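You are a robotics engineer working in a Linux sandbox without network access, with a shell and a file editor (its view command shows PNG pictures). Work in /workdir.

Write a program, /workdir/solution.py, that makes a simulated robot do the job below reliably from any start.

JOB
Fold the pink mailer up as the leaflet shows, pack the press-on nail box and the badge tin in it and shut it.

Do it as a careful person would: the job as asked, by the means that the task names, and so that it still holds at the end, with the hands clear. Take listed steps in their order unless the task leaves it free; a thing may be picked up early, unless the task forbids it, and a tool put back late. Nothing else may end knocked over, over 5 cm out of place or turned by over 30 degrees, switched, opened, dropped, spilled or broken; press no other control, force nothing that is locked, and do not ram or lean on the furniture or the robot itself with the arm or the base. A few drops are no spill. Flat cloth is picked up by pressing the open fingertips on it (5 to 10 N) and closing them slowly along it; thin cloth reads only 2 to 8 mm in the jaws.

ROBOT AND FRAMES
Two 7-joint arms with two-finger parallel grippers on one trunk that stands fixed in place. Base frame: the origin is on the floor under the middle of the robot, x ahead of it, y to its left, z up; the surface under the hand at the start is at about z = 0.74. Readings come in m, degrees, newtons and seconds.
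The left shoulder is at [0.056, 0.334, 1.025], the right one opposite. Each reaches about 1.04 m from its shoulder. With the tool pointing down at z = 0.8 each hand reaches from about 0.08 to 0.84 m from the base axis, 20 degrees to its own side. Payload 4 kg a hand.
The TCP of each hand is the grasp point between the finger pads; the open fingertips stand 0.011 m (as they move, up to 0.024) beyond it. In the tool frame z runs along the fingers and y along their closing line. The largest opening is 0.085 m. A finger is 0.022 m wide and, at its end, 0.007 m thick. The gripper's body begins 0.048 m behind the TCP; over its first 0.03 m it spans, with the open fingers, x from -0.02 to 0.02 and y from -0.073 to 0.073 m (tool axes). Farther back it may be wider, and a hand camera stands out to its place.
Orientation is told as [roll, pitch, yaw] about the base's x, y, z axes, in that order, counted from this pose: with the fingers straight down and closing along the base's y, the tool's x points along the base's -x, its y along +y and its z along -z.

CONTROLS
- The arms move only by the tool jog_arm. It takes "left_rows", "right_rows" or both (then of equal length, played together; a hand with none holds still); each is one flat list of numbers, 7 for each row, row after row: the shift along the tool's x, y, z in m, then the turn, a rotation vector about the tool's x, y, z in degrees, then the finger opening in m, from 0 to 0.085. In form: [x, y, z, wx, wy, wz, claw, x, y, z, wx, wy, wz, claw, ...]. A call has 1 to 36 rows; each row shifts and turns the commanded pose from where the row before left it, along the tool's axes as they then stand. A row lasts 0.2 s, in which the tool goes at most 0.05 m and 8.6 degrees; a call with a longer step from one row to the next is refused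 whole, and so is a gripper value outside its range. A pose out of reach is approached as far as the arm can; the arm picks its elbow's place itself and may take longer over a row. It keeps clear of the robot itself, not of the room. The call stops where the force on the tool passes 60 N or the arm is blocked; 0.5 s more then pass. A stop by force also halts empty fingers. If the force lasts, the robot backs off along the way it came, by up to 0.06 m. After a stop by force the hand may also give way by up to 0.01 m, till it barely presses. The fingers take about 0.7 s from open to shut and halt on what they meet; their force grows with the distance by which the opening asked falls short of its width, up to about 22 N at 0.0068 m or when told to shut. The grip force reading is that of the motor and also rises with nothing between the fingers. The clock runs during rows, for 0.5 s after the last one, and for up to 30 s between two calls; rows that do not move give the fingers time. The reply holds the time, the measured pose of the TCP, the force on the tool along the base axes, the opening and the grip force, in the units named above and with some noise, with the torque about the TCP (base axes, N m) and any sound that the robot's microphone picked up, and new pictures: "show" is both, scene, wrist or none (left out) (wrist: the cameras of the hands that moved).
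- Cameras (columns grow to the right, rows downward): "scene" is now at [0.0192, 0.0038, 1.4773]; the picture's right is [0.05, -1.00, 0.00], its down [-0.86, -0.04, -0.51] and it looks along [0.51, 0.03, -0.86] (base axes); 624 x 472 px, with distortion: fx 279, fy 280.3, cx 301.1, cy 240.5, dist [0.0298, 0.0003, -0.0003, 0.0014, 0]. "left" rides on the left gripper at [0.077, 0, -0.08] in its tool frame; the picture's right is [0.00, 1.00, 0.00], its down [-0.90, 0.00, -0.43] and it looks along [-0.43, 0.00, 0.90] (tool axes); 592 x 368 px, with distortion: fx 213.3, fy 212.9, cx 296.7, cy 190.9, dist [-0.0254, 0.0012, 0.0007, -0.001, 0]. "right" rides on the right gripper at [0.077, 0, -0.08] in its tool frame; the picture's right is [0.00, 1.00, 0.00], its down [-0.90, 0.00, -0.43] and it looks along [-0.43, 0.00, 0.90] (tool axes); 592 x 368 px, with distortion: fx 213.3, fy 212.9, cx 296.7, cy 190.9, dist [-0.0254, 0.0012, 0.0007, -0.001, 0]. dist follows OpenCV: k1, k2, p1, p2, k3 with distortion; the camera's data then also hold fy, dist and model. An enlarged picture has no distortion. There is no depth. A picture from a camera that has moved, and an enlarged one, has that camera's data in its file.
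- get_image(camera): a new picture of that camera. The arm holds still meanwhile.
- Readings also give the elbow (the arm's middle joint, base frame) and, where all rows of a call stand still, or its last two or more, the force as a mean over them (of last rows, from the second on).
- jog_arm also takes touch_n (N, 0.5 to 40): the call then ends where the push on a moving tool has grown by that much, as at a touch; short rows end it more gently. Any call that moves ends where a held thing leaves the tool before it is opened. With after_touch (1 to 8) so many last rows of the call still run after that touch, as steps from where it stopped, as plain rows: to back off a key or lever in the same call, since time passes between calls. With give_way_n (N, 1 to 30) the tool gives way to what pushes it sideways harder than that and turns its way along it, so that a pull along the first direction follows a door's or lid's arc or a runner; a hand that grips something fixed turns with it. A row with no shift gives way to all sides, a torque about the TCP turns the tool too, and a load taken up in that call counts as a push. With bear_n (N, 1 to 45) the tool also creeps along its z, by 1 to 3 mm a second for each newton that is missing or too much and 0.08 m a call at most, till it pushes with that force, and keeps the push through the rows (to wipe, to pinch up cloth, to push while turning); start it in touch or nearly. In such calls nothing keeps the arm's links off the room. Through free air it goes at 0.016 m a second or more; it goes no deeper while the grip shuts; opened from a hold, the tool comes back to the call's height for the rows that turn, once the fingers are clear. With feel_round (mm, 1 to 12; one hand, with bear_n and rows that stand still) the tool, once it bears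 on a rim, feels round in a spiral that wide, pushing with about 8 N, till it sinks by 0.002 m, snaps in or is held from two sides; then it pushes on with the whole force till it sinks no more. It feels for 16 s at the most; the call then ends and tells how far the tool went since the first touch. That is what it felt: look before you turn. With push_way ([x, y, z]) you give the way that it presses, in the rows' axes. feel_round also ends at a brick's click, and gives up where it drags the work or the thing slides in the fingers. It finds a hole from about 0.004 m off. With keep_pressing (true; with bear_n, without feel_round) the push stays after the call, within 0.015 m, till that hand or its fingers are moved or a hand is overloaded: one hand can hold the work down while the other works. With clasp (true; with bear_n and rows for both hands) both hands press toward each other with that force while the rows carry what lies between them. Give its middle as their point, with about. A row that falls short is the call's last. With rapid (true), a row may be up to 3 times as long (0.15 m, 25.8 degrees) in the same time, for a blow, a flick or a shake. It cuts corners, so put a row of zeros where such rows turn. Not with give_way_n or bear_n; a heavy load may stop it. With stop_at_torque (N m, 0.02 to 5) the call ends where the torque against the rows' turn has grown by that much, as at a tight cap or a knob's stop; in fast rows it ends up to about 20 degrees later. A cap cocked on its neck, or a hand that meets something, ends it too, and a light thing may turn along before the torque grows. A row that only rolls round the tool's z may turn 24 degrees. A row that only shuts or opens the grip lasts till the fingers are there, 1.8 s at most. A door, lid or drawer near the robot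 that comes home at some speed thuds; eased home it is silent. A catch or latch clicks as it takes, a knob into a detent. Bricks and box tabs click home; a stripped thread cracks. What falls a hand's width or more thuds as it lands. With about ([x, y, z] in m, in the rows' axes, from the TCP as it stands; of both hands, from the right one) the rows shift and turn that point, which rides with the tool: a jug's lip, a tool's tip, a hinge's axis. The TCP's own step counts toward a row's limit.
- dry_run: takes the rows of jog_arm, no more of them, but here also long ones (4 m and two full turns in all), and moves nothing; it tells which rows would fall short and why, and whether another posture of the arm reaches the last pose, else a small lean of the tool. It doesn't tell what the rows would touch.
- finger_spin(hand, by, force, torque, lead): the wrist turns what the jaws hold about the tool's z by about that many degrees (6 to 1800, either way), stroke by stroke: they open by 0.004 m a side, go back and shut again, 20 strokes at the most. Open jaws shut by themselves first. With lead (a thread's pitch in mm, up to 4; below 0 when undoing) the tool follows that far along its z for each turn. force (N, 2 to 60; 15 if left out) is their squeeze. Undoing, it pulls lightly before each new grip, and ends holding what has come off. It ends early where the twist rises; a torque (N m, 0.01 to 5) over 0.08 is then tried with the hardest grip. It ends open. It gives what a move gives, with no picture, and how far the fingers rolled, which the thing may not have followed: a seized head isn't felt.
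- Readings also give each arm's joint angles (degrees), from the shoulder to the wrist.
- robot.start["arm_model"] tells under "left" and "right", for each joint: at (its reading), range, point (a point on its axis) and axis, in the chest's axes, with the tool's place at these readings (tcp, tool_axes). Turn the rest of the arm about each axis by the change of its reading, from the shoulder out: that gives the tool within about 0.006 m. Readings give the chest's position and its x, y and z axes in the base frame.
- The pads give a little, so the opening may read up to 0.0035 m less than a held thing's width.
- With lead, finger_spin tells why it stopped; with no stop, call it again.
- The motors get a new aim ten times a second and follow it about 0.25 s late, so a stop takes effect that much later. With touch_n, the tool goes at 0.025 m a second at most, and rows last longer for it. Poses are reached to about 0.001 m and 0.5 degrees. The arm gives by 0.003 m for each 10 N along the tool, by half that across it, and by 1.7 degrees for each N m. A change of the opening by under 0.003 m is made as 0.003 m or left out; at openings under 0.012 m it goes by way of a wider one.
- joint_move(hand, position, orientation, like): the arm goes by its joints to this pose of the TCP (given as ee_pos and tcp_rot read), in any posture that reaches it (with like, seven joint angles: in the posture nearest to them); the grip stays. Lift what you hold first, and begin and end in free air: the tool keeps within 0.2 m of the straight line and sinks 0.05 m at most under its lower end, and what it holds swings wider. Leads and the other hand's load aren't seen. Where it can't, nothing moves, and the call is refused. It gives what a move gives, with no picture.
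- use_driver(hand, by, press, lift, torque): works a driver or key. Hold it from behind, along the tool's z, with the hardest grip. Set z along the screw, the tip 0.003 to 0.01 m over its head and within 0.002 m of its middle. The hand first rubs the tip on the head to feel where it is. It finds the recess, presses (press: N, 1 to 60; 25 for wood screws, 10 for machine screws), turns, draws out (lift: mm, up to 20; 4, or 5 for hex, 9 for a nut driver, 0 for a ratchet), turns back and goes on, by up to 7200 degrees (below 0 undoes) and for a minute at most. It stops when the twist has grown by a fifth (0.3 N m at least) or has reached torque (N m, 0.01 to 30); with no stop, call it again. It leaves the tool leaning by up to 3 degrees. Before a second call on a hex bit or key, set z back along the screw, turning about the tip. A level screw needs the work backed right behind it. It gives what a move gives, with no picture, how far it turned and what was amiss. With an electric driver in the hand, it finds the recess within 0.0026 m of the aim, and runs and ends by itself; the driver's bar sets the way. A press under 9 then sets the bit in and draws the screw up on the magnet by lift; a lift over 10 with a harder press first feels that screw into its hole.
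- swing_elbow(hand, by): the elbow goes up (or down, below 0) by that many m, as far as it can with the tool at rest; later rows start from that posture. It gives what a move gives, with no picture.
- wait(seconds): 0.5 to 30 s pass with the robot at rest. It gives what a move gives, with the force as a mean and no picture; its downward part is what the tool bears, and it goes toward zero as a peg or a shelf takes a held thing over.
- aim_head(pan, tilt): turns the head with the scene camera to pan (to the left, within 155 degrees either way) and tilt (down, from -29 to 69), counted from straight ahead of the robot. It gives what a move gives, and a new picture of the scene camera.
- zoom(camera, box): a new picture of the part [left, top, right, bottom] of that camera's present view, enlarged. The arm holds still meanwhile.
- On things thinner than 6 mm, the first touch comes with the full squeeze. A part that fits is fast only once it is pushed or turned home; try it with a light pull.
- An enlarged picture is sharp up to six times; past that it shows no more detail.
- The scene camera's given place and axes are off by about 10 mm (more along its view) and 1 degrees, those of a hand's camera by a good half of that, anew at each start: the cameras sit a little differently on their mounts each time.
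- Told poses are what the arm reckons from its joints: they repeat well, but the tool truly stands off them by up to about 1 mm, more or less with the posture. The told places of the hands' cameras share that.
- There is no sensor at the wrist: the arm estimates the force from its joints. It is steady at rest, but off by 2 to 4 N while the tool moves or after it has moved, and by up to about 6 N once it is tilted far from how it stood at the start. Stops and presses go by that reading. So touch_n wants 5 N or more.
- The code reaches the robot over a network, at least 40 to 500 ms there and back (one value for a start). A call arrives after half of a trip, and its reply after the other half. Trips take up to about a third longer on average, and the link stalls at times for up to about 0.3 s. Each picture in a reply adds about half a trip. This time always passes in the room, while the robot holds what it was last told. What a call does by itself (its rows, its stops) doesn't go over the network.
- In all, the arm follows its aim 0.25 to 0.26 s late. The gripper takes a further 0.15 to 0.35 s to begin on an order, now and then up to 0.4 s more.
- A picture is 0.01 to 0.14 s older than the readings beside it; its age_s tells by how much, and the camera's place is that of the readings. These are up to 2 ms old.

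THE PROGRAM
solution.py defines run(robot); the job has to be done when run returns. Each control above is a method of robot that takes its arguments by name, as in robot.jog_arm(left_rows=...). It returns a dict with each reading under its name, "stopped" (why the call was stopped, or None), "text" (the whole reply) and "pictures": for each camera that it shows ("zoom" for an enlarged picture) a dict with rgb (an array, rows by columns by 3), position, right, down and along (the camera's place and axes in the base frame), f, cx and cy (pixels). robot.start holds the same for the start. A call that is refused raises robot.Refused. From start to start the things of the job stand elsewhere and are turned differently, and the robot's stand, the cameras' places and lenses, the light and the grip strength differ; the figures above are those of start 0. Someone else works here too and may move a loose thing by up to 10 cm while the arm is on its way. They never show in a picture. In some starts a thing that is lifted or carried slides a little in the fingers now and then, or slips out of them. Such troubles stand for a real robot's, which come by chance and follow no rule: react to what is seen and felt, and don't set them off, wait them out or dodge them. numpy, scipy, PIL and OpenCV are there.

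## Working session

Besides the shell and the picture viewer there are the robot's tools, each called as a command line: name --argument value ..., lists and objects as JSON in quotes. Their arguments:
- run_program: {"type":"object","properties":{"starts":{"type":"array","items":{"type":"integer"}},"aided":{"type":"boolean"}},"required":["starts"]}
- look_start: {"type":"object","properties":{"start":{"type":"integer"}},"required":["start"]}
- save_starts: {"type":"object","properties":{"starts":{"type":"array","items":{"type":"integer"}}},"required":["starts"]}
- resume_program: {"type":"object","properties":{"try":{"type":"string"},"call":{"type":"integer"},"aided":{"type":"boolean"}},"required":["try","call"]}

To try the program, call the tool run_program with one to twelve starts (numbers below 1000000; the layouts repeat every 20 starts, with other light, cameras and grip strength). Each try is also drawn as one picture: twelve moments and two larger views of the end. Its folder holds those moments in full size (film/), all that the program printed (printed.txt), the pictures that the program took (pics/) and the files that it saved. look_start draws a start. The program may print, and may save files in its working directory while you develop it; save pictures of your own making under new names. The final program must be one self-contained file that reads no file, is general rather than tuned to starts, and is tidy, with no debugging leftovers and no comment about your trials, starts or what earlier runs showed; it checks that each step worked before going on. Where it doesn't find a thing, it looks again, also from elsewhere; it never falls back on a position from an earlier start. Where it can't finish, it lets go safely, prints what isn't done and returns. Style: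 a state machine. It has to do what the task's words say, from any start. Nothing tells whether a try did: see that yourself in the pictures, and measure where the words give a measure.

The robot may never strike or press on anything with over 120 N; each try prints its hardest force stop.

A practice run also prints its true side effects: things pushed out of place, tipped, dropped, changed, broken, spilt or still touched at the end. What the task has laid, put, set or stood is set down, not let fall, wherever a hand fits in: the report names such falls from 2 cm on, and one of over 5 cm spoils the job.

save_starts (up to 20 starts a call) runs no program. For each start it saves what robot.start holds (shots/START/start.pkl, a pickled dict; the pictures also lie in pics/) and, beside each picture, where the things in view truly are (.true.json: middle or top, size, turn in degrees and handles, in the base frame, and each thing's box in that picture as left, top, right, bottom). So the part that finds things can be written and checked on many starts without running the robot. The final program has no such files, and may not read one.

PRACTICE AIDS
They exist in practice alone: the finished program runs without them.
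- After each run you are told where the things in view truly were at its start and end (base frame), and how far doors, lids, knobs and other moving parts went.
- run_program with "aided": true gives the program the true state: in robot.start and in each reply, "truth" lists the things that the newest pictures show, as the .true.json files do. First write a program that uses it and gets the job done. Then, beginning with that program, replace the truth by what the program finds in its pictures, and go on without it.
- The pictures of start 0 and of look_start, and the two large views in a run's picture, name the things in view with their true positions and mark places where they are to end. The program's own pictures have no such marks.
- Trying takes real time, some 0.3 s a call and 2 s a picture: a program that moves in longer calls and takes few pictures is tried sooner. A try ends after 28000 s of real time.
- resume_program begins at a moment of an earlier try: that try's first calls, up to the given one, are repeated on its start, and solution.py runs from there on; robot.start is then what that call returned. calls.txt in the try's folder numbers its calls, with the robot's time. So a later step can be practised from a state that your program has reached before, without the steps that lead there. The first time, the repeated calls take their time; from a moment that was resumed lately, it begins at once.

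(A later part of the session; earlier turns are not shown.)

View /workdir/pics/ends.png

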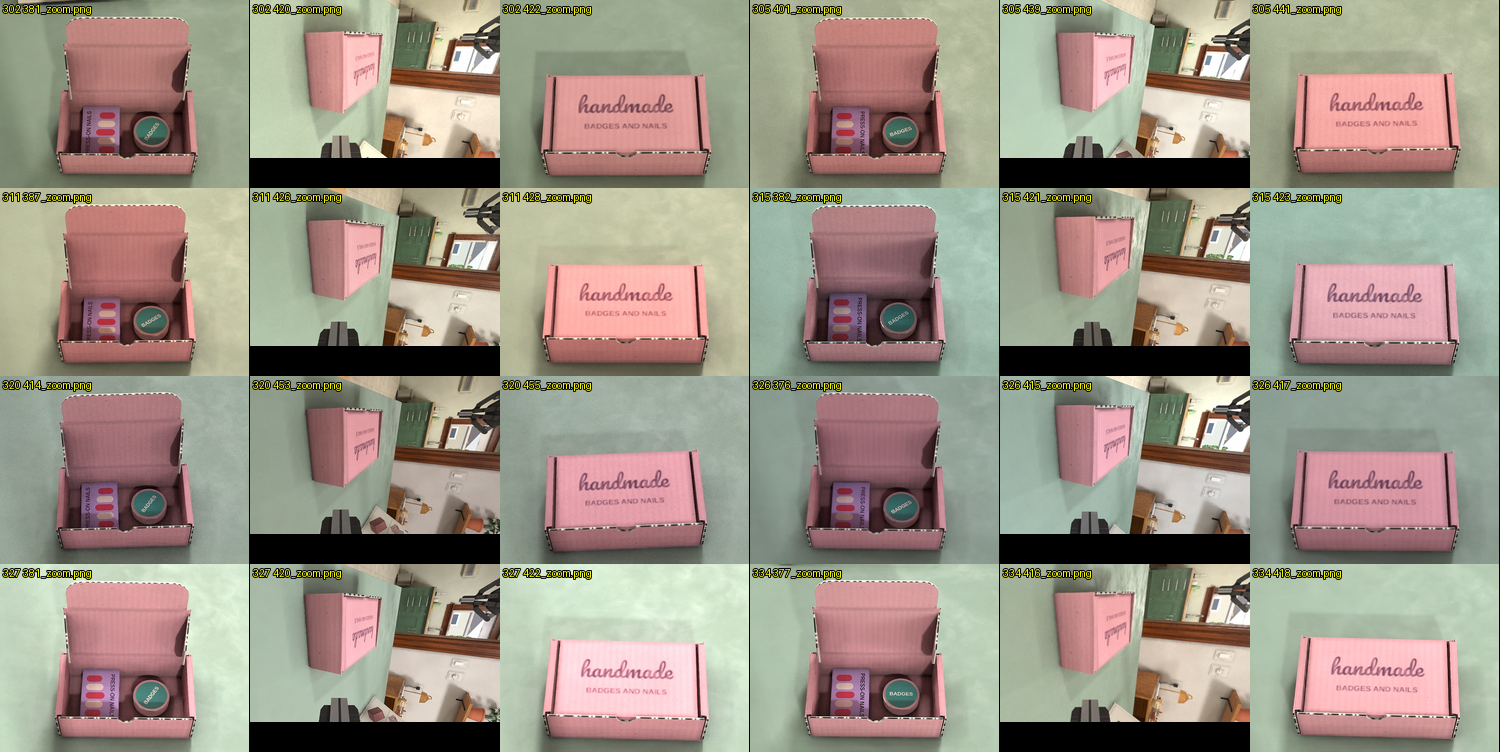

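run_program --starts '[4001,4003,4004,4008,4009,4010,4012,4013,4016,4017,4018,4019]'

```text
start 4001: the program ran to its end; ended at 766 s after 359 calls; force stops 0; side effects: none; picture: runs/053_start4001/film.png
truly, at the start (base frame, m): pink mailer middle [0.39, -0.058, 0.741], turned -79.0 degrees; press-on nail box middle [0.489, 0.329, 0.749], turned -100.0 degrees; pink mailer inside top [0.393, -0.057, 0.743], turned -79.0 degrees; badge tin middle [0.468, -0.342, 0.749], turned -52.0 degrees; pink mailer right inner wall middle [0.424, -0.241, 0.741], turned to -0.0 degrees (shut 90.0, open 0.0); pink mailer right wall top middle [0.418, -0.21, 0.741], turned to -0.0 degrees (shut 90.0, open 0.0); pink mailer right outer wall middle [0.412, -0.179, 0.741], turned to -0.0 degrees (shut 90.0, open 0.0); pink mailer left back ear middle [0.446, 0.067, 0.741], turned to 0.0 degrees (shut 90.0, open 0.0); pink mailer right back ear middle [0.488, -0.154, 0.741], turned to 0.0 degrees (shut 90.0, open 0.0); pink mailer left inner wall middle [0.355, 0.125, 0.741], turned to -0.0 degrees (shut 90.0, open 0.0); pink mailer left wall top middle [0.361, 0.094, 0.741], turned to -0.0 degrees (shut 90.0, open 0.0); pink mailer left outer wall middle [0.367, 0.062, 0.741], turned to -0.0 degrees (shut 90.0, open 0.0); pink mailer left lid wing middle [0.527, 0.073, 0.741], turned to 0.0 degrees (shut 90.0, open 0.0); pink mailer right front ear middle [0.333, -0.183, 0.741], turned to -0.0 degrees (shut 90.0, open 0.0); pink mailer right lid wing middle [0.566, -0.13, 0.741], turned to 0.0 degrees (shut 90.0, open 0.0); pink mailer back wall middle [0.469, -0.043, 0.741], turned to -0.0 degrees (shut 90.0, open 0.0)
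truly, at the end (base frame, m): pink mailer middle [0.425, 0.0, 0.741], turned -90.0 degrees; press-on nail box middle [0.427, 0.037, 0.752], turned 180.0 degrees; pink mailer left wall top middle [0.424, 0.09, 0.8], turned to 80.5 degrees (shut 90.0, open 0.0); pink mailer right wall top middle [0.425, -0.091, 0.8], turned to 81.0 degrees (shut 90.0, open 0.0); pink mailer left outer wall middle [0.424, 0.093, 0.771], turned to 89.6 degrees (shut 90.0, open 0.0); pink mailer right outer wall middle [0.425, -0.094, 0.771], turned to 89.6 degrees (shut 90.0, open 0.0); pink mailer right front ear middle [0.396, -0.091, 0.769], turned to 89.4 degrees (shut 90.0, open 0.0); pink mailer left front ear middle [0.395, 0.09, 0.769], turned to 89.4 degrees (shut 90.0, open 0.0); pink mailer left inner wall middle [0.424, 0.086, 0.772], turned to 98.7 degrees (shut 90.0, open 0.0); pink mailer right inner wall middle [0.425, -0.087, 0.772], turned to 98.2 degrees (shut 90.0, open 0.0); pink mailer right lid wing middle [0.426, -0.08, 0.776], turned to 96.0 degrees (shut 90.0, open 0.0); pink mailer left lid wing middle [0.425, 0.079, 0.776], turned to 96.7 degrees (shut 90.0, open 0.0)
truly, parts that move: pink mailer right inner wall turns from 90 (shut) to 0 (open) degrees: -0 at the start, -0 to 108.7 on the way, 98.2 at the end; pink mailer right wall top turns from 90 (shut) to 0 (open) degrees: -0 at the start, -0 to 99.2 on the way, 81 at the end; pink mailer right outer wall turns from 90 (shut) to 0 (open) degrees: -0 at the start, -0 to 90.5 on the way, 89.6 at the end; pink mailer left back ear turns from 90 (shut) to 0 (open) degrees: 0 at the start, -24.6 to 155.8 on the way, 89.5 at the end; pink mailer right back ear turns from 90 (shut) to 0 (open) degrees: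 0 at the start, -24.6 to 151.9 on the way, 89.5 at the end; pink mailer left inner wall turns from 90 (shut) to 0 (open) degrees: -0 at the start, -0 to 109.5 on the way, 98.7 at the end; pink mailer left wall top turns from 90 (shut) to 0 (open) degrees: -0 at the start, -0 to 96.5 on the way, 80.5 at the end; pink mailer left outer wall turns from 90 (shut) to 0 (open) degrees: -0 at the start, -0 to 90.5 on the way, 89.6 at the end
The mailer is folded, packed and shut.

start 4003: the program ran to its end; ended at 1022 s after 482 calls; force stops 0; side effects: none; picture: runs/053_start4003/film.png
truly, at the start (base frame, m): pink mailer middle [0.544, 0.036, 0.741], turned 106.0 degrees; press-on nail box middle [0.494, 0.432, 0.749], turned -27.0 degrees; pink mailer inside top [0.54, 0.035, 0.743], turned 106.0 degrees; badge tin middle [0.504, -0.225, 0.749], turned -86.0 degrees; pink mailer left back ear middle [0.5, -0.094, 0.741], turned to 0.0 degrees (shut 90.0, open 0.0); pink mailer left wall top middle [0.588, -0.112, 0.741], turned to -0.0 degrees (shut 90.0, open 0.0); pink mailer left outer wall middle [0.578, -0.081, 0.741], turned to -0.0 degrees (shut 90.0, open 0.0); pink mailer left inner wall middle [0.596, -0.143, 0.741], turned to -0.0 degrees (shut 90.0, open 0.0); pink mailer left lid wing middle [0.42, -0.108, 0.741], turned to 0.0 degrees (shut 90.0, open 0.0); pink mailer left front ear middle [0.651, -0.049, 0.741], turned to -0.0 degrees (shut 90.0, open 0.0); pink mailer back wall middle [0.466, 0.013, 0.741], turned to -0.0 degrees (shut 90.0, open 0.0); pink mailer right inner wall middle [0.491, 0.215, 0.741], turned to -0.0 degrees (shut 90.0, open 0.0); pink mailer lid middle [0.391, -0.009, 0.741], turned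 to -0.0 degrees (shut 90.0, open 0.0); pink mailer right wall top middle [0.5, 0.185, 0.741], turned to -0.0 degrees (shut 90.0, open 0.0); pink mailer front wall middle [0.621, 0.059, 0.741], turned to 0.0 degrees (shut 90.0, open 0.0); pink mailer right outer wall middle [0.509, 0.154, 0.741], turned to -0.0 degrees (shut 90.0, open 0.0)
truly, at the end (base frame, m): pink mailer middle [0.421, 0.0, 0.741], turned -90.0 degrees; press-on nail box middle [0.423, 0.038, 0.752], turned -180.0 degrees; pink mailer left wall top middle [0.421, 0.091, 0.8], turned to 81.0 degrees (shut 90.0, open 0.0); pink mailer right wall top middle [0.421, -0.09, 0.8], turned to 80.7 degrees (shut 90.0, open 0.0); pink mailer left outer wall middle [0.421, 0.094, 0.771], turned to 89.6 degrees (shut 90.0, open 0.0); pink mailer right outer wall middle [0.421, -0.093, 0.771], turned to 89.6 degrees (shut 90.0, open 0.0); pink mailer left front ear middle [0.392, 0.091, 0.769], turned to 89.4 degrees (shut 90.0, open 0.0); pink mailer right front ear middle [0.392, -0.09, 0.769], turned to 89.4 degrees (shut 90.0, open 0.0); pink mailer left inner wall middle [0.421, 0.087, 0.772], turned to 98.2 degrees (shut 90.0, open 0.0); pink mailer right inner wall middle [0.421, -0.086, 0.772], turned to 98.5 degrees (shut 90.0, open 0.0); pink mailer left lid wing middle [0.422, 0.08, 0.776], turned to 96.5 degrees (shut 90.0, open 0.0); pink mailer right lid wing middle [0.422, -0.079, 0.776], turned to 96.7 degrees (shut 90.0, open 0.0)
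truly, parts that move: pink mailer left back ear turns from 90 (shut) to 0 (open) degrees: 0 at the start, -24.2 to 155.1 on the way, 89.5 at the end; pink mailer left wall top turns from 90 (shut) to 0 (open) degrees: -0 at the start, -0 to 97.7 on the way, 81 at the end; pink mailer left outer wall turns from 90 (shut) to 0 (open) degrees: -0 at the start, -0 to 90.5 on the way, 89.6 at the end; pink mailer left inner wall turns from 90 (shut) to 0 (open) degrees: -0 at the start, -0 to 108.2 on the way, 98.2 at the end; pink mailer left lid wing turns from 90 (shut) to 0 (open) degrees: 0 at the start, -1 to 165.6 on the way, 96.5 at the end; pink mailer left front ear turns from 90 (shut) to 0 (open) degrees: -0 at the start, -29 to 154 on the way, 89.4 at the end; pink mailer back wall turns from 90 (shut) to 0 (open) degrees: -0 at the start, -0 to 146.7 on the way, 91.3 at the end; pink mailer right inner wall turns from 90 (shut) to 0 (open) degrees: -0 at the start, -0 to 109.3 on the way, 98.5 at the end
CHECK: the tab did not click
CHECK: the lid stands at only 83 degrees
The mailer is folded, packed and shut.

start 4004: the program ran to its end; ended at 873 s after 387 calls; force stops 0; side effects: none; picture: runs/053_start4004/film.png
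truly, at the start (base frame, m): pink mailer middle [0.399, 0.094, 0.741], turned -70.0 degrees; press-on nail box middle [0.492, 0.37, 0.749], turned 130.0 degrees; pink mailer inside top [0.403, 0.096, 0.743], turned -70.0 degrees; badge tin middle [0.458, -0.2, 0.749], turned -54.0 degrees; pink mailer right front ear middle [0.363, -0.038, 0.741], turned to -0.0 degrees (shut 90.0, open 0.0); pink mailer left lid wing middle [0.514, 0.246, 0.741], turned to 0.0 degrees (shut 90.0, open 0.0); pink mailer right outer wall middle [0.441, -0.021, 0.741], turned to -0.0 degrees (shut 90.0, open 0.0); pink mailer right wall top middle [0.452, -0.051, 0.741], turned to -0.0 degrees (shut 90.0, open 0.0); pink mailer left back ear middle [0.435, 0.227, 0.741], turned to 0.0 degrees (shut 90.0, open 0.0); pink mailer right inner wall middle [0.463, -0.081, 0.741], turned to -0.0 degrees (shut 90.0, open 0.0); pink mailer front wall middle [0.324, 0.067, 0.741], turned to 0.0 degrees (shut 90.0, open 0.0); pink mailer right back ear middle [0.512, 0.016, 0.741], turned to 0.0 degrees (shut 90.0, open 0.0); pink mailer lid middle [0.549, 0.149, 0.741], turned to -0.0 degrees (shut 90.0, open 0.0); pink mailer left wall top middle [0.346, 0.24, 0.741], turned to -0.0 degrees (shut 90.0, open 0.0); pink mailer left inner wall middle [0.335, 0.269, 0.741], turned to -0.0 degrees (shut 90.0, open 0.0); pink mailer left outer wall middle [0.357, 0.209, 0.741], turned to -0.0 degrees (shut 90.0, open 0.0)
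truly, at the end (base frame, m): pink mailer middle [0.425, -0.002, 0.741], turned -89.0 degrees; press-on nail box middle [0.429, 0.034, 0.752], turned 0.0 degrees; pink mailer right wall top middle [0.426, -0.093, 0.8], turned to 81.0 degrees (shut 90.0, open 0.0); pink mailer left wall top middle [0.424, 0.088, 0.8], turned to 80.2 degrees (shut 90.0, open 0.0); pink mailer right outer wall middle [0.426, -0.096, 0.771], turned to 89.6 degrees (shut 90.0, open 0.0); pink mailer right front ear middle [0.397, -0.093, 0.769], turned to 89.4 degrees (shut 90.0, open 0.0); pink mailer left outer wall middle [0.424, 0.091, 0.771], turned to 89.6 degrees (shut 90.0, open 0.0); pink mailer left front ear middle [0.395, 0.087, 0.769], turned to 89.4 degrees (shut 90.0, open 0.0); pink mailer right inner wall middle [0.426, -0.089, 0.772], turned to 98.2 degrees (shut 90.0, open 0.0); pink mailer left inner wall middle [0.424, 0.084, 0.772], turned to 99.0 degrees (shut 90.0, open 0.0); pink mailer right lid wing middle [0.427, -0.082, 0.776], turned to 96.3 degrees (shut 90.0, open 0.0); pink mailer left lid wing middle [0.425, 0.077, 0.776], turned to 96.6 degrees (shut 90.0, open 0.0)
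truly, parts that move: pink mailer right front ear turns from 90 (shut) to 0 (open) degrees: -0 at the start, -30.2 to 154.6 on the way, 89.4 at the end; pink mailer left lid wing turns from 90 (shut) to 0 (open) degrees: 0 at the start, -1.2 to 165.6 on the way, 96.6 at the end; pink mailer right outer wall turns from 90 (shut) to 0 (open) degrees: -0 at the start, -0 to 90.5 on the way, 89.6 at the end; pink mailer right wall top turns from 90 (shut) to 0 (open) degrees: -0 at the start, -0 to 99 on the way, 81 at the end; pink mailer left back ear turns from 90 (shut) to 0 (open) degrees: 0 at the start, -25.3 to 154.6 on the way, 89.5 at the end; pink mailer right inner wall turns from 90 (shut) to 0 (open) degrees: -0 at the start, -0 to 109.2 on the way, 98.2 at the end; pink mailer front wall turns from 90 (shut) to 0 (open) degrees: 0 at the start, 0 to 147.6 on the way, 89.2 at the end; pink mailer right back ear turns from 90 (shut) to 0 (open) degrees: 0 at the start, -25.3 to 153.9 on the way, 89.5 at the end
PACK: the nail box is not under the hand
The mailer is folded, packed and shut.

start 4008: the program ran to its end; ended at 785 s after 368 calls; force stops 0; side effects: none; picture: runs/053_start4008/film.png
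truly, at the start (base frame, m): pink mailer middle [0.43, 0.044, 0.741], turned -79.0 degrees; press-on nail box middle [0.503, 0.353, 0.749], turned 23.0 degrees; pink mailer inside top [0.434, 0.045, 0.743], turned -79.0 degrees; badge tin middle [0.524, -0.273, 0.749], turned -112.0 degrees; pink mailer left back ear middle [0.488, 0.169, 0.741], turned to 0.0 degrees (shut 90.0, open 0.0); pink mailer left lid wing middle [0.569, 0.175, 0.741], turned to 0.0 degrees (shut 90.0, open 0.0); pink mailer left inner wall middle [0.396, 0.227, 0.741], turned to -0.0 degrees (shut 90.0, open 0.0); pink mailer left wall top middle [0.402, 0.196, 0.741], turned to -0.0 degrees (shut 90.0, open 0.0); pink mailer left outer wall middle [0.408, 0.164, 0.741], turned to -0.0 degrees (shut 90.0, open 0.0); pink mailer right inner wall middle [0.465, -0.139, 0.741], turned to -0.0 degrees (shut 90.0, open 0.0); pink mailer right wall top middle [0.459, -0.108, 0.741], turned to -0.0 degrees (shut 90.0, open 0.0); pink mailer right outer wall middle [0.453, -0.077, 0.741], turned to -0.0 degrees (shut 90.0, open 0.0); pink mailer right front ear middle [0.373, -0.081, 0.741], turned to -0.0 degrees (shut 90.0, open 0.0); pink mailer back wall middle [0.51, 0.059, 0.741], turned to -0.0 degrees (shut 90.0, open 0.0); pink mailer right back ear middle [0.529, -0.052, 0.741], turned to 0.0 degrees (shut 90.0, open 0.0); pink mailer left front ear middle [0.332, 0.14, 0.741], turned to -0.0 degrees (shut 90.0, open 0.0)
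truly, at the end (base frame, m): pink mailer middle [0.423, -0.001, 0.741], turned -90.0 degrees; press-on nail box middle [0.427, 0.035, 0.752], turned 0.0 degrees; pink mailer right wall top middle [0.424, -0.091, 0.8], turned to 80.8 degrees (shut 90.0, open 0.0); pink mailer left wall top middle [0.423, 0.089, 0.8], turned to 80.9 degrees (shut 90.0, open 0.0); pink mailer right outer wall middle [0.424, -0.095, 0.771], turned to 89.6 degrees (shut 90.0, open 0.0); pink mailer right front ear middle [0.394, -0.091, 0.769], turned to 89.4 degrees (shut 90.0, open 0.0); pink mailer left outer wall middle [0.423, 0.092, 0.771], turned to 89.6 degrees (shut 90.0, open 0.0); pink mailer left front ear middle [0.393, 0.089, 0.769], turned to 89.4 degrees (shut 90.0, open 0.0); pink mailer right inner wall middle [0.424, -0.088, 0.772], turned to 98.4 degrees (shut 90.0, open 0.0); pink mailer left inner wall middle [0.423, 0.085, 0.772], turned to 98.3 degrees (shut 90.0, open 0.0); pink mailer right lid wing middle [0.425, -0.081, 0.776], turned to 96.7 degrees (shut 90.0, open 0.0); pink mailer left lid wing middle [0.424, 0.078, 0.776], turned to 96.8 degrees (shut 90.0, open 0.0)
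truly, parts that move: pink mailer left back ear turns from 90 (shut) to 0 (open) degrees: 0 at the start, -26.3 to 153.9 on the way, 89.5 at the end; pink mailer left lid wing turns from 90 (shut) to 0 (open) degrees: 0 at the start, -1.3 to 166 on the way, 96.8 at the end; pink mailer left inner wall turns from 90 (shut) to 0 (open) degrees: -0 at the start, -0 to 108.7 on the way, 98.3 at the end; pink mailer left wall top turns from 90 (shut) to 0 (open) degrees: -0 at the start, -0 to 97.5 on the way, 80.9 at the end; pink mailer left outer wall turns from 90 (shut) to 0 (open) degrees: -0 at the start, -0 to 90.5 on the way, 89.6 at the end; pink mailer right inner wall turns from 90 (shut) to 0 (open) degrees: -0 at the start, -0 to 108.6 on the way, 98.4 at the end; pink mailer right wall top turns from 90 (shut) to 0 (open) degrees: -0 at the start, -0 to 99.2 on the way, 80.8 at the end; pink mailer right outer wall turns from 90 (shut) to 0 (open) degrees: -0 at the start, -0 to 90.5 on the way, 89.6 at the end
The mailer is folded, packed and shut.

start 4009: the program ran to its end; ended at 818 s after 417 calls; force stops 0; side effects: none; picture: runs/053_start4009/film.png
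truly, at the start (base frame, m): pink mailer middle [0.48, 0.105, 0.742], turned 35.0 degrees; press-on nail box middle [0.455, 0.484, 0.749], turned 141.0 degrees; pink mailer inside top [0.478, 0.108, 0.743], turned 35.0 degrees; badge tin middle [0.478, -0.195, 0.749], turned -109.0 degrees; pink mailer left front ear middle [0.433, -0.024, 0.742], turned to -0.0 degrees (shut 90.0, open 0.0); pink mailer front wall middle [0.526, 0.039, 0.742], turned to 0.0 degrees (shut 90.0, open 0.0); pink mailer left outer wall middle [0.38, 0.035, 0.742], turned to -0.0 degrees (shut 90.0, open 0.0); pink mailer left wall top middle [0.353, 0.017, 0.742], turned to 0.0 degrees (shut 90.0, open 0.0); pink mailer left inner wall middle [0.327, -0.001, 0.742], turned to 0.0 degrees (shut 90.0, open 0.0); pink mailer right lid wing middle [0.474, 0.295, 0.742], turned to -0.0 degrees (shut 90.0, open 0.0); pink mailer right back ear middle [0.527, 0.234, 0.742], turned to -0.0 degrees (shut 90.0, open 0.0); pink mailer left back ear middle [0.343, 0.106, 0.742], turned to 0.0 degrees (shut 90.0, open 0.0); pink mailer lid middle [0.389, 0.236, 0.742], turned to 0.0 degrees (shut 90.0, open 0.0); pink mailer tuck flap middle [0.346, 0.298, 0.741], turned to 0.0 degrees (shut 90.0, open 0.0); pink mailer back wall middle [0.434, 0.171, 0.742], turned to -0.0 degrees (shut 90.0, open 0.0); pink mailer right front ear middle [0.618, 0.104, 0.742], turned to -0.0 degrees (shut 90.0, open 0.0)
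truly, at the end (base frame, m): pink mailer middle [0.418, 0.0, 0.741], turned -90.0 degrees; press-on nail box middle [0.422, 0.038, 0.752], turned 0.0 degrees; pink mailer left wall top middle [0.418, 0.09, 0.8], turned to 81.2 degrees (shut 90.0, open 0.0); pink mailer right wall top middle [0.417, -0.09, 0.8], turned to 81.9 degrees (shut 90.0, open 0.0); pink mailer left outer wall middle [0.418, 0.093, 0.771], turned to 89.6 degrees (shut 90.0, open 0.0); pink mailer right outer wall middle [0.417, -0.094, 0.771], turned to 89.6 degrees (shut 90.0, open 0.0); pink mailer left front ear middle [0.388, 0.09, 0.769], turned to 89.4 degrees (shut 90.0, open 0.0); pink mailer right front ear middle [0.388, -0.09, 0.769], turned to 89.4 degrees (shut 90.0, open 0.0); pink mailer left inner wall middle [0.418, 0.086, 0.772], turned to 98.1 degrees (shut 90.0, open 0.0); pink mailer right inner wall middle [0.417, -0.087, 0.772], turned to 97.3 degrees (shut 90.0, open 0.0); pink mailer left lid wing middle [0.419, 0.08, 0.776], turned to 96.4 degrees (shut 90.0, open 0.0); pink mailer right lid wing middle [0.418, -0.08, 0.776], turned to 95.9 degrees (shut 90.0, open 0.0)
truly, parts that move: pink mailer left front ear turns from 90 (shut) to 0 (open) degrees: -0 at the start, -35.4 to 157.1 on the way, 89.4 at the end; pink mailer front wall turns from 90 (shut) to 0 (open) degrees: 0 at the start, 0 to 148.7 on the way, 89.2 at the end; pink mailer left outer wall turns from 90 (shut) to 0 (open) degrees: -0 at the start, -0 to 90.5 on the way, 89.6 at the end; pink mailer left wall top turns from 90 (shut) to 0 (open) degrees: 0 at the start, 0 to 97.7 on the way, 81.2 at the end; pink mailer left inner wall turns from 90 (shut) to 0 (open) degrees: 0 at the start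, 0 to 108.9 on the way, 98.1 at the end; pink mailer right lid wing turns from 90 (shut) to 0 (open) degrees: -0 at the start, -0 to 164.6 on the way, 95.9 at the end; pink mailer right back ear turns from 90 (shut) to 0 (open) degrees: -0 at the start, -26 to 152.1 on the way, 89.5 at the end; pink mailer left back ear turns from 90 (shut) to 0 (open) degrees: 0 at the start, -26 to 153.5 on the way, 89.5 at the end
The mailer is folded, packed and shut.

start 4010: the program ran to its end; ended at 796 s after 410 calls; force stops 0; side effects: none; picture: runs/053_start4010/film.png
truly, at the start (base frame, m): pink mailer middle [0.43, 0.021, 0.741], turned -99.0 degrees; press-on nail box middle [0.508, 0.314, 0.749], turned -87.0 degrees; pink mailer inside top [0.434, 0.02, 0.743], turned -99.0 degrees; badge tin middle [0.512, -0.272, 0.749], turned -86.0 degrees; pink mailer left inner wall middle [0.46, 0.205, 0.741], turned to -0.0 degrees (shut 90.0, open 0.0); pink mailer left wall top middle [0.455, 0.174, 0.741], turned to -0.0 degrees (shut 90.0, open 0.0); pink mailer left outer wall middle [0.449, 0.142, 0.741], turned to -0.0 degrees (shut 90.0, open 0.0); pink mailer left back ear middle [0.526, 0.119, 0.741], turned to 0.0 degrees (shut 90.0, open 0.0); pink mailer left lid wing middle [0.604, 0.097, 0.741], turned to 0.0 degrees (shut 90.0, open 0.0); pink mailer left front ear middle [0.37, 0.144, 0.741], turned to -0.0 degrees (shut 90.0, open 0.0); pink mailer back wall middle [0.51, 0.008, 0.741], turned to -0.0 degrees (shut 90.0, open 0.0); pink mailer right inner wall middle [0.4, -0.163, 0.741], turned to -0.0 degrees (shut 90.0, open 0.0); pink mailer right back ear middle [0.49, -0.103, 0.741], turned to 0.0 degrees (shut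 90.0, open 0.0); pink mailer right wall top middle [0.405, -0.132, 0.741], turned to -0.0 degrees (shut 90.0, open 0.0); pink mailer lid middle [0.587, -0.005, 0.741], turned to -0.0 degrees (shut 90.0, open 0.0); pink mailer front wall middle [0.351, 0.034, 0.741], turned to 0.0 degrees (shut 90.0, open 0.0)
truly, at the end (base frame, m): pink mailer middle [0.423, -0.005, 0.741], turned -90.0 degrees; press-on nail box middle [0.426, 0.034, 0.752], turned -180.0 degrees; pink mailer right wall top middle [0.424, -0.095, 0.8], turned to 80.4 degrees (shut 90.0, open 0.0); pink mailer left wall top middle [0.422, 0.086, 0.8], turned to 80.4 degrees (shut 90.0, open 0.0); pink mailer right outer wall middle [0.424, -0.098, 0.771], turned to 89.6 degrees (shut 90.0, open 0.0); pink mailer right front ear middle [0.394, -0.095, 0.769], turned to 89.4 degrees (shut 90.0, open 0.0); pink mailer right inner wall middle [0.424, -0.091, 0.772], turned to 98.8 degrees (shut 90.0, open 0.0); pink mailer left outer wall middle [0.422, 0.089, 0.771], turned to 89.6 degrees (shut 90.0, open 0.0); pink mailer left front ear middle [0.393, 0.085, 0.769], turned to 89.4 degrees (shut 90.0, open 0.0); pink mailer right lid wing middle [0.425, -0.084, 0.776], turned to 96.3 degrees (shut 90.0, open 0.0); pink mailer left inner wall middle [0.422, 0.082, 0.772], turned to 98.8 degrees (shut 90.0, open 0.0); pink mailer left lid wing middle [0.423, 0.075, 0.776], turned to 96.7 degrees (shut 90.0, open 0.0)
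truly, parts that move: pink mailer left inner wall turns from 90 (shut) to 0 (open) degrees: -0 at the start, -0 to 108.6 on the way, 98.8 at the end; pink mailer left wall top turns from 90 (shut) to 0 (open) degrees: -0 at the start, -0 to 95.4 on the way, 80.4 at the end; pink mailer left outer wall turns from 90 (shut) to 0 (open) degrees: -0 at the start, -0 to 90.5 on the way, 89.6 at the end; pink mailer left back ear turns from 90 (shut) to 0 (open) degrees: 0 at the start, -23.4 to 154.8 on the way, 89.5 at the end; pink mailer left lid wing turns from 90 (shut) to 0 (open) degrees: 0 at the start, -1.2 to 165 on the way, 96.7 at the end; pink mailer left front ear turns from 90 (shut) to 0 (open) degrees: -0 at the start, -27.9 to 153.1 on the way, 89.4 at the end; pink mailer back wall turns from 90 (shut) to 0 (open) degrees: -0 at the start, -0 to 146.4 on the way, 91.3 at the end; pink mailer right inner wall turns from 90 (shut) to 0 (open) degrees: -0 at the start, -0 to 108.5 on the way, 98.8 at the end
CHECK: the lid stands at only 82 degrees
The mailer is folded, packed and shut.

start 4012: the program ran to its end; ended at 862 s after 440 calls; force stops 0; side effects: none; picture: runs/053_start4012/film.png
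truly, at the start (base frame, m): pink mailer middle [0.61, 0.084, 0.741], turned 106.0 degrees; press-on nail box middle [0.558, 0.399, 0.749], turned 49.0 degrees; pink mailer inside top [0.607, 0.083, 0.743], turned 106.0 degrees; badge tin middle [0.585, -0.276, 0.749], turned -113.0 degrees; pink mailer left lid wing middle [0.485, -0.059, 0.741], turned to 0.0 degrees (shut 90.0, open 0.0); pink mailer left back ear middle [0.565, -0.046, 0.741], turned to 0.0 degrees (shut 90.0, open 0.0); pink mailer right back ear middle [0.504, 0.171, 0.741], turned to 0.0 degrees (shut 90.0, open 0.0); pink mailer right inner wall middle [0.559, 0.263, 0.741], turned to -0.0 degrees (shut 90.0, open 0.0); pink mailer right wall top middle [0.568, 0.233, 0.741], turned to -0.0 degrees (shut 90.0, open 0.0); pink mailer right outer wall middle [0.577, 0.202, 0.741], turned to -0.0 degrees (shut 90.0, open 0.0); pink mailer left wall top middle [0.653, -0.065, 0.741], turned to -0.0 degrees (shut 90.0, open 0.0); pink mailer left inner wall middle [0.661, -0.095, 0.741], turned to -0.0 degrees (shut 90.0, open 0.0); pink mailer right lid wing middle [0.428, 0.14, 0.741], turned to 0.0 degrees (shut 90.0, open 0.0); pink mailer left outer wall middle [0.644, -0.034, 0.741], turned to -0.0 degrees (shut 90.0, open 0.0); pink mailer lid middle [0.457, 0.041, 0.741], turned to -0.0 degrees (shut 90.0, open 0.0); pink mailer back wall middle [0.533, 0.062, 0.741], turned to -0.0 degrees (shut 90.0, open 0.0)
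truly, at the end (base frame, m): pink mailer middle [0.421, -0.003, 0.741], turned -91.0 degrees; press-on nail box middle [0.424, 0.037, 0.752], turned -1.0 degrees; pink mailer right wall top middle [0.42, -0.093, 0.8], turned to 81.3 degrees (shut 90.0, open 0.0); pink mailer left wall top middle [0.422, 0.088, 0.8], turned to 79.8 degrees (shut 90.0, open 0.0); pink mailer right outer wall middle [0.42, -0.096, 0.771], turned to 89.6 degrees (shut 90.0, open 0.0); pink mailer right front ear middle [0.39, -0.092, 0.769], turned to 89.4 degrees (shut 90.0, open 0.0); pink mailer left outer wall middle [0.422, 0.091, 0.771], turned to 89.6 degrees (shut 90.0, open 0.0); pink mailer right inner wall middle [0.42, -0.089, 0.772], turned to 97.9 degrees (shut 90.0, open 0.0); pink mailer left front ear middle [0.393, 0.088, 0.769], turned to 89.4 degrees (shut 90.0, open 0.0); pink mailer right lid wing middle [0.421, -0.082, 0.776], turned to 96.5 degrees (shut 90.0, open 0.0); pink mailer left inner wall middle [0.422, 0.084, 0.773], turned to 99.4 degrees (shut 90.0, open 0.0); pink mailer left lid wing middle [0.423, 0.077, 0.776], turned to 96.6 degrees (shut 90.0, open 0.0)
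truly, parts that move: pink mailer left lid wing turns from 90 (shut) to 0 (open) degrees: 0 at the start, -0.3 to 166.1 on the way, 96.6 at the end; pink mailer left back ear turns from 90 (shut) to 0 (open) degrees: 0 at the start, -23.1 to 153.4 on the way, 89.5 at the end; pink mailer right back ear turns from 90 (shut) to 0 (open) degrees: 0 at the start, -23.1 to 153.5 on the way, 89.5 at the end; pink mailer right inner wall turns from 90 (shut) to 0 (open) degrees: -0 at the start, -0 to 109.3 on the way, 97.9 at the end; pink mailer right wall top turns from 90 (shut) to 0 (open) degrees: -0 at the start, -0 to 99.2 on the way, 81.3 at the end; pink mailer right outer wall turns from 90 (shut) to 0 (open) degrees: -0 at the start, -0 to 90.7 on the way, 89.6 at the end; pink mailer left wall top turns from 90 (shut) to 0 (open) degrees: -0 at the start, -0 to 94.8 on the way, 79.8 at the end; pink mailer left inner wall turns from 90 (shut) to 0 (open) degrees: -0 at the start, -0 to 109.4 on the way, 99.4 at the end
The mailer is folded, packed and shut.

start 4013: the program ran to its end; ended at 767 s after 370 calls; force stops 0; side effects: none; picture: runs/053_start4013/film.png
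truly, at the start (base frame, m): pink mailer middle [0.451, -0.106, 0.741], turned -86.0 degrees; press-on nail box middle [0.494, 0.18, 0.749], turned 107.0 degrees; pink mailer inside top [0.455, -0.106, 0.743], turned -86.0 degrees; badge tin middle [0.533, -0.424, 0.749], turned -76.0 degrees; pink mailer left inner wall middle [0.439, 0.08, 0.741], turned to -0.0 degrees (shut 90.0, open 0.0); pink mailer left back ear middle [0.523, 0.011, 0.741], turned to 0.0 degrees (shut 90.0, open 0.0); pink mailer left wall top middle [0.441, 0.048, 0.741], turned to -0.0 degrees (shut 90.0, open 0.0); pink mailer left lid wing middle [0.604, 0.007, 0.741], turned to 0.0 degrees (shut 90.0, open 0.0); pink mailer left outer wall middle [0.443, 0.016, 0.741], turned to -0.0 degrees (shut 90.0, open 0.0); pink mailer right inner wall middle [0.463, -0.292, 0.741], turned to -0.0 degrees (shut 90.0, open 0.0); pink mailer right wall top middle [0.461, -0.261, 0.741], turned to -0.0 degrees (shut 90.0, open 0.0); pink mailer left front ear middle [0.365, 0.001, 0.741], turned to -0.0 degrees (shut 90.0, open 0.0); pink mailer back wall middle [0.531, -0.101, 0.741], turned to -0.0 degrees (shut 90.0, open 0.0); pink mailer lid middle [0.61, -0.096, 0.741], turned to -0.0 degrees (shut 90.0, open 0.0); pink mailer right outer wall middle [0.458, -0.228, 0.741], turned to -0.0 degrees (shut 90.0, open 0.0); pink mailer right back ear middle [0.537, -0.213, 0.741], turned to 0.0 degrees (shut 90.0, open 0.0)
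truly, at the end (base frame, m): pink mailer middle [0.425, -0.001, 0.741], turned -89.0 degrees; press-on nail box middle [0.429, 0.038, 0.752], turned 1.0 degrees; pink mailer left wall top middle [0.423, 0.089, 0.8], turned to 82.0 degrees (shut 90.0, open 0.0); pink mailer right wall top middle [0.428, -0.091, 0.8], turned to 82.0 degrees (shut 90.0, open 0.0); pink mailer left outer wall middle [0.423, 0.093, 0.771], turned to 89.6 degrees (shut 90.0, open 0.0); pink mailer right outer wall middle [0.428, -0.094, 0.771], turned to 89.6 degrees (shut 90.0, open 0.0); pink mailer right front ear middle [0.398, -0.092, 0.769], turned to 89.4 degrees (shut 90.0, open 0.0); pink mailer left front ear middle [0.394, 0.088, 0.769], turned to 89.4 degrees (shut 90.0, open 0.0); pink mailer left inner wall middle [0.423, 0.085, 0.772], turned to 97.2 degrees (shut 90.0, open 0.0); pink mailer right inner wall middle [0.428, -0.087, 0.772], turned to 97.2 degrees (shut 90.0, open 0.0); pink mailer left lid wing middle [0.425, 0.078, 0.776], turned to 97.3 degrees (shut 90.0, open 0.0); pink mailer right lid wing middle [0.428, -0.08, 0.776], turned to 98.2 degrees (shut 90.0, open 0.0)
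truly, parts that move: pink mailer left inner wall turns from 90 (shut) to 0 (open) degrees: -0 at the start, -0 to 109.4 on the way, 97.2 at the end; pink mailer left back ear turns from 90 (shut) to 0 (open) degrees: 0 at the start, -24.6 to 155.3 on the way, 89.5 at the end; pink mailer left wall top turns from 90 (shut) to 0 (open) degrees: -0 at the start, -0 to 97.7 on the way, 82 at the end; pink mailer left lid wing turns from 90 (shut) to 0 (open) degrees: 0 at the start, -1 to 166.4 on the way, 97.3 at the end; pink mailer left outer wall turns from 90 (shut) to 0 (open) degrees: -0 at the start, -0 to 90.5 on the way, 89.6 at the end; pink mailer right inner wall turns from 90 (shut) to 0 (open) degrees: -0 at the start, -0 to 109.2 on the way, 97.2 at the end; pink mailer right wall top turns from 90 (shut) to 0 (open) degrees: -0 at the start, -0 to 99 on the way, 82 at the end; pink mailer left front ear turns from 90 (shut) to 0 (open) degrees: -0 at the start, -29 to 153.7 on the way, 89.4 at the end
The mailer is folded, packed and shut.

start 4016: the program ran to its end; ended at 779 s after 410 calls; force stops 0; side effects: none; picture: runs/053_start4016/film.png
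truly, at the start (base frame, m): pink mailer middle [0.655, 0.044, 0.741], turned 109.0 degrees; press-on nail box middle [0.613, 0.366, 0.749], turned 149.0 degrees; pink mailer inside top [0.651, 0.043, 0.743], turned 109.0 degrees; badge tin middle [0.612, -0.294, 0.749], turned -59.0 degrees; pink mailer left lid wing middle [0.536, -0.105, 0.741], turned to 0.0 degrees (shut 90.0, open 0.0); pink mailer left back ear middle [0.615, -0.088, 0.741], turned to 0.0 degrees (shut 90.0, open 0.0); pink mailer tuck flap middle [0.432, -0.031, 0.741], turned to -0.0 degrees (shut 90.0, open 0.0); pink mailer lid middle [0.504, -0.007, 0.741], turned to -0.0 degrees (shut 90.0, open 0.0); pink mailer left wall top middle [0.704, -0.103, 0.741], turned to -0.0 degrees (shut 90.0, open 0.0); pink mailer left inner wall middle [0.714, -0.133, 0.741], turned to -0.0 degrees (shut 90.0, open 0.0); pink mailer back wall middle [0.578, 0.018, 0.741], turned to -0.0 degrees (shut 90.0, open 0.0); pink mailer left outer wall middle [0.694, -0.072, 0.741], turned to -0.0 degrees (shut 90.0, open 0.0); pink mailer right inner wall middle [0.596, 0.221, 0.741], turned to -0.0 degrees (shut 90.0, open 0.0); pink mailer right wall top middle [0.606, 0.191, 0.741], turned to -0.0 degrees (shut 90.0, open 0.0); pink mailer right back ear middle [0.544, 0.125, 0.741], turned to 0.0 degrees (shut 90.0, open 0.0); pink mailer right lid wing middle [0.471, 0.091, 0.741], turned to 0.0 degrees (shut 90.0, open 0.0)
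truly, at the end (base frame, m): pink mailer middle [0.465, -0.001, 0.741], turned -90.0 degrees; press-on nail box middle [0.469, 0.036, 0.752], turned 0.0 degrees; pink mailer right wall top middle [0.466, -0.091, 0.8], turned to 81.0 degrees (shut 90.0, open 0.0); pink mailer left wall top middle [0.465, 0.089, 0.8], turned to 81.1 degrees (shut 90.0, open 0.0); pink mailer right front ear middle [0.436, -0.091, 0.769], turned to 89.4 degrees (shut 90.0, open 0.0); pink mailer right outer wall middle [0.466, -0.095, 0.771], turned to 89.6 degrees (shut 90.0, open 0.0); pink mailer left front ear middle [0.435, 0.089, 0.769], turned to 89.4 degrees (shut 90.0, open 0.0); pink mailer left outer wall middle [0.465, 0.092, 0.771], turned to 89.6 degrees (shut 90.0, open 0.0); pink mailer right inner wall middle [0.466, -0.088, 0.772], turned to 98.2 degrees (shut 90.0, open 0.0); pink mailer left inner wall middle [0.465, 0.085, 0.772], turned to 98.1 degrees (shut 90.0, open 0.0); pink mailer right lid wing middle [0.467, -0.081, 0.776], turned to 96.4 degrees (shut 90.0, open 0.0); pink mailer left lid wing middle [0.466, 0.078, 0.776], turned to 96.7 degrees (shut 90.0, open 0.0)
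truly, parts that move: pink mailer left lid wing turns from 90 (shut) to 0 (open) degrees: 0 at the start, -0.2 to 165.7 on the way, 96.7 at the end; pink mailer left back ear turns from 90 (shut) to 0 (open) degrees: 0 at the start, -24.6 to 154.8 on the way, 89.5 at the end; pink mailer tuck flap turns from 90 (shut) to 0 (open) degrees: -0 at the start, -0 to 122.8 on the way, 88.2 at the end; pink mailer lid turns from 90 (shut) to 0 (open) degrees: -0 at the start, -2.8 to 91.4 on the way, 91.4 at the end; pink mailer left wall top turns from 90 (shut) to 0 (open) degrees: -0 at the start, -0 to 95.8 on the way, 81.1 at the end; pink mailer left inner wall turns from 90 (shut) to 0 (open) degrees: -0 at the start, -0 to 109.4 on the way, 98.1 at the end; pink mailer back wall turns from 90 (shut) to 0 (open) degrees: -0 at the start, -0 to 147 on the way, 91.3 at the end; pink mailer left outer wall turns from 90 (shut) to 0 (open) degrees: -0 at the start, -0 to 90.5 on the way, 89.6 at the end
The mailer is folded, packed and shut.

start 4017: the program ran to its end; ended at 810 s after 401 calls; force stops 0; side effects: none; picture: runs/053_start4017/film.png
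truly, at the start (base frame, m): pink mailer middle [0.493, -0.027, 0.741], turned -59.0 degrees; press-on nail box middle [0.524, 0.252, 0.749], turned 90.0 degrees; pink mailer inside top [0.496, -0.025, 0.743], turned -59.0 degrees; badge tin middle [0.56, -0.36, 0.749], turned -70.0 degrees; pink mailer left back ear middle [0.504, 0.11, 0.741], turned to 0.0 degrees (shut 90.0, open 0.0); pink mailer left lid wing middle [0.578, 0.143, 0.741], turned to 0.0 degrees (shut 90.0, open 0.0); pink mailer right inner wall middle [0.587, -0.187, 0.741], turned to -0.0 degrees (shut 90.0, open 0.0); pink mailer left outer wall middle [0.43, 0.079, 0.741], turned to -0.0 degrees (shut 90.0, open 0.0); pink mailer left wall top middle [0.414, 0.107, 0.741], turned to -0.0 degrees (shut 90.0, open 0.0); pink mailer left inner wall middle [0.398, 0.134, 0.741], turned to -0.0 degrees (shut 90.0, open 0.0); pink mailer right wall top middle [0.571, -0.16, 0.741], turned to -0.0 degrees (shut 90.0, open 0.0); pink mailer back wall middle [0.562, 0.014, 0.741], turned to -0.0 degrees (shut 90.0, open 0.0); pink mailer lid middle [0.63, 0.054, 0.741], turned to -0.0 degrees (shut 90.0, open 0.0); pink mailer right front ear middle [0.482, -0.164, 0.741], turned to -0.0 degrees (shut 90.0, open 0.0); pink mailer right outer wall middle [0.555, -0.132, 0.741], turned to -0.0 degrees (shut 90.0, open 0.0); pink mailer tuck flap middle [0.695, 0.092, 0.741], turned to -0.0 degrees (shut 90.0, open 0.0)
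truly, at the end (base frame, m): pink mailer middle [0.424, -0.001, 0.741], turned -89.0 degrees; press-on nail box middle [0.428, 0.034, 0.752], turned 0.0 degrees; pink mailer right wall top middle [0.426, -0.092, 0.8], turned to 81.4 degrees (shut 90.0, open 0.0); pink mailer left wall top middle [0.423, 0.089, 0.8], turned to 81.6 degrees (shut 90.0, open 0.0); pink mailer right outer wall middle [0.426, -0.095, 0.771], turned to 89.6 degrees (shut 90.0, open 0.0); pink mailer right front ear middle [0.396, -0.092, 0.769], turned to 89.4 degrees (shut 90.0, open 0.0); pink mailer left outer wall middle [0.423, 0.092, 0.771], turned to 89.6 degrees (shut 90.0, open 0.0); pink mailer left front ear middle [0.394, 0.088, 0.769], turned to 89.4 degrees (shut 90.0, open 0.0); pink mailer right inner wall middle [0.426, -0.088, 0.772], turned to 97.8 degrees (shut 90.0, open 0.0); pink mailer left inner wall middle [0.423, 0.085, 0.772], turned to 97.6 degrees (shut 90.0, open 0.0); pink mailer right lid wing middle [0.426, -0.081, 0.776], turned to 96.1 degrees (shut 90.0, open 0.0); pink mailer left lid wing middle [0.424, 0.078, 0.776], turned to 96.6 degrees (shut 90.0, open 0.0)
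truly, parts that move: pink mailer left back ear turns from 90 (shut) to 0 (open) degrees: 0 at the start, -25.2 to 155 on the way, 89.5 at the end; pink mailer left lid wing turns from 90 (shut) to 0 (open) degrees: 0 at the start, -0.5 to 167.1 on the way, 96.6 at the end; pink mailer right inner wall turns from 90 (shut) to 0 (open) degrees: -0 at the start, -0 to 109.8 on the way, 97.8 at the end; pink mailer left outer wall turns from 90 (shut) to 0 (open) degrees: -0 at the start, -0 to 90.5 on the way, 89.6 at the end; pink mailer left wall top turns from 90 (shut) to 0 (open) degrees: -0 at the start, -0 to 96.8 on the way, 81.6 at the end; pink mailer left inner wall turns from 90 (shut) to 0 (open) degrees: -0 at the start, -0 to 109.4 on the way, 97.6 at the end; pink mailer right wall top turns from 90 (shut) to 0 (open) degrees: -0 at the start, -0 to 99.1 on the way, 81.4 at the end; pink mailer back wall turns from 90 (shut) to 0 (open) degrees: -0 at the start, -0 to 147.1 on the way, 91.3 at the end
The mailer is folded, packed and shut.

start 4018: the program ran to its end; ended at 832 s after 393 calls; force stops 0; side effects: none; picture: runs/053_start4018/film.png
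truly, at the start (base frame, m): pink mailer middle [0.386, 0.053, 0.741], turned -51.0 degrees; press-on nail box middle [0.502, 0.409, 0.749], turned -97.0 degrees; pink mailer inside top [0.389, 0.056, 0.743], turned -51.0 degrees; badge tin middle [0.484, -0.238, 0.749], turned -120.0 degrees; pink mailer left lid wing middle [0.444, 0.234, 0.741], turned to 0.0 degrees (shut 90.0, open 0.0); pink mailer right wall top middle [0.483, -0.067, 0.741], turned to -0.0 degrees (shut 90.0, open 0.0); pink mailer right outer wall middle [0.463, -0.042, 0.741], turned to -0.0 degrees (shut 90.0, open 0.0); pink mailer right inner wall middle [0.503, -0.091, 0.741], turned to -0.0 degrees (shut 90.0, open 0.0); pink mailer right front ear middle [0.395, -0.084, 0.741], turned to -0.0 degrees (shut 90.0, open 0.0); pink mailer left back ear middle [0.376, 0.19, 0.741], turned to 0.0 degrees (shut 90.0, open 0.0); pink mailer tuck flap middle [0.568, 0.201, 0.741], turned to -0.0 degrees (shut 90.0, open 0.0); pink mailer lid middle [0.509, 0.154, 0.741], turned to -0.0 degrees (shut 90.0, open 0.0); pink mailer right back ear middle [0.518, 0.016, 0.741], turned to 0.0 degrees (shut 90.0, open 0.0); pink mailer back wall middle [0.448, 0.104, 0.741], turned to -0.0 degrees (shut 90.0, open 0.0); pink mailer front wall middle [0.323, 0.002, 0.741], turned to 0.0 degrees (shut 90.0, open 0.0); pink mailer left wall top middle [0.288, 0.173, 0.741], turned to -0.0 degrees (shut 90.0, open 0.0)
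truly, at the end (base frame, m): pink mailer middle [0.426, 0.0, 0.741], turned -90.0 degrees; press-on nail box middle [0.43, 0.037, 0.752], turned -180.0 degrees; pink mailer right wall top middle [0.426, -0.091, 0.8], turned to 81.0 degrees (shut 90.0, open 0.0); pink mailer left wall top middle [0.425, 0.09, 0.8], turned to 79.9 degrees (shut 90.0, open 0.0); pink mailer right outer wall middle [0.426, -0.094, 0.771], turned to 89.6 degrees (shut 90.0, open 0.0); pink mailer left outer wall middle [0.425, 0.093, 0.771], turned to 89.6 degrees (shut 90.0, open 0.0); pink mailer right front ear middle [0.396, -0.091, 0.769], turned to 89.4 degrees (shut 90.0, open 0.0); pink mailer left front ear middle [0.396, 0.09, 0.769], turned to 89.4 degrees (shut 90.0, open 0.0); pink mailer right inner wall middle [0.426, -0.087, 0.772], turned to 98.2 degrees (shut 90.0, open 0.0); pink mailer left inner wall middle [0.425, 0.086, 0.773], turned to 99.2 degrees (shut 90.0, open 0.0); pink mailer right lid wing middle [0.427, -0.08, 0.776], turned to 96.8 degrees (shut 90.0, open 0.0); pink mailer left lid wing middle [0.426, 0.079, 0.776], turned to 96.6 degrees (shut 90.0, open 0.0)
truly, parts that move: pink mailer left lid wing turns from 90 (shut) to 0 (open) degrees: 0 at the start, -0.2 to 165.8 on the way, 96.6 at the end; pink mailer right wall top turns from 90 (shut) to 0 (open) degrees: -0 at the start, -0 to 99.2 on the way, 81 at the end; pink mailer right outer wall turns from 90 (shut) to 0 (open) degrees: -0 at the start, -0 to 90.5 on the way, 89.6 at the end; pink mailer right inner wall turns from 90 (shut) to 0 (open) degrees: -0 at the start, -0 to 109.4 on the way, 98.2 at the end; pink mailer right front ear turns from 90 (shut) to 0 (open) degrees: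 -0 at the start, -27.9 to 152.4 on the way, 89.4 at the end; pink mailer left back ear turns from 90 (shut) to 0 (open) degrees: 0 at the start, -25.2 to 152.5 on the way, 89.5 at the end; pink mailer tuck flap turns from 90 (shut) to 0 (open) degrees: -0 at the start, -0 to 121.1 on the way, 88.1 at the end; pink mailer lid turns from 90 (shut) to 0 (open) degrees: -0 at the start, -2.8 to 91.4 on the way, 91.4 at the end
The mailer is folded, packed and shut.

start 4019: the program ran to its end; ended at 740 s after 370 calls; force stops 0; side effects: none; picture: runs/053_start4019/film.png
truly, at the start (base frame, m): pink mailer middle [0.489, -0.081, 0.741], turned -81.0 degrees; press-on nail box middle [0.525, 0.231, 0.749], turned 25.0 degrees; pink mailer inside top [0.492, -0.08, 0.743], turned -81.0 degrees; badge tin middle [0.537, -0.366, 0.749], turned -118.0 degrees; pink mailer left inner wall middle [0.458, 0.103, 0.741], turned to -0.0 degrees (shut 90.0, open 0.0); pink mailer left wall top middle [0.463, 0.072, 0.741], turned to -0.0 degrees (shut 90.0, open 0.0); pink mailer left back ear middle [0.548, 0.043, 0.741], turned to 0.0 degrees (shut 90.0, open 0.0); pink mailer left outer wall middle [0.468, 0.04, 0.741], turned to -0.0 degrees (shut 90.0, open 0.0); pink mailer right inner wall middle [0.519, -0.264, 0.741], turned to -0.0 degrees (shut 90.0, open 0.0); pink mailer left lid wing middle [0.629, 0.047, 0.741], turned to 0.0 degrees (shut 90.0, open 0.0); pink mailer right wall top middle [0.514, -0.233, 0.741], turned to -0.0 degrees (shut 90.0, open 0.0); pink mailer right outer wall middle [0.509, -0.201, 0.741], turned to -0.0 degrees (shut 90.0, open 0.0); pink mailer left front ear middle [0.392, 0.017, 0.741], turned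 to -0.0 degrees (shut 90.0, open 0.0); pink mailer right front ear middle [0.429, -0.204, 0.741], turned to -0.0 degrees (shut 90.0, open 0.0); pink mailer right back ear middle [0.585, -0.178, 0.741], turned to 0.0 degrees (shut 90.0, open 0.0); pink mailer back wall middle [0.568, -0.067, 0.741], turned to -0.0 degrees (shut 90.0, open 0.0)
truly, at the end (base frame, m): pink mailer middle [0.43, -0.003, 0.741], turned -90.0 degrees; press-on nail box middle [0.434, 0.035, 0.752], turned 0.0 degrees; pink mailer right wall top middle [0.43, -0.093, 0.8], turned to 80.5 degrees (shut 90.0, open 0.0); pink mailer left wall top middle [0.43, 0.087, 0.8], turned to 80.4 degrees (shut 90.0, open 0.0); pink mailer right outer wall middle [0.43, -0.097, 0.771], turned to 89.6 degrees (shut 90.0, open 0.0); pink mailer right front ear middle [0.4, -0.093, 0.769], turned to 89.4 degrees (shut 90.0, open 0.0); pink mailer left outer wall middle [0.43, 0.09, 0.771], turned to 89.6 degrees (shut 90.0, open 0.0); pink mailer right inner wall middle [0.43, -0.089, 0.772], turned to 98.7 degrees (shut 90.0, open 0.0); pink mailer left front ear middle [0.401, 0.087, 0.769], turned to 89.4 degrees (shut 90.0, open 0.0); pink mailer right lid wing middle [0.431, -0.083, 0.776], turned to 96.1 degrees (shut 90.0, open 0.0); pink mailer left inner wall middle [0.43, 0.083, 0.772], turned to 98.8 degrees (shut 90.0, open 0.0); pink mailer left lid wing middle [0.431, 0.076, 0.776], turned to 98.9 degrees (shut 90.0, open 0.0)
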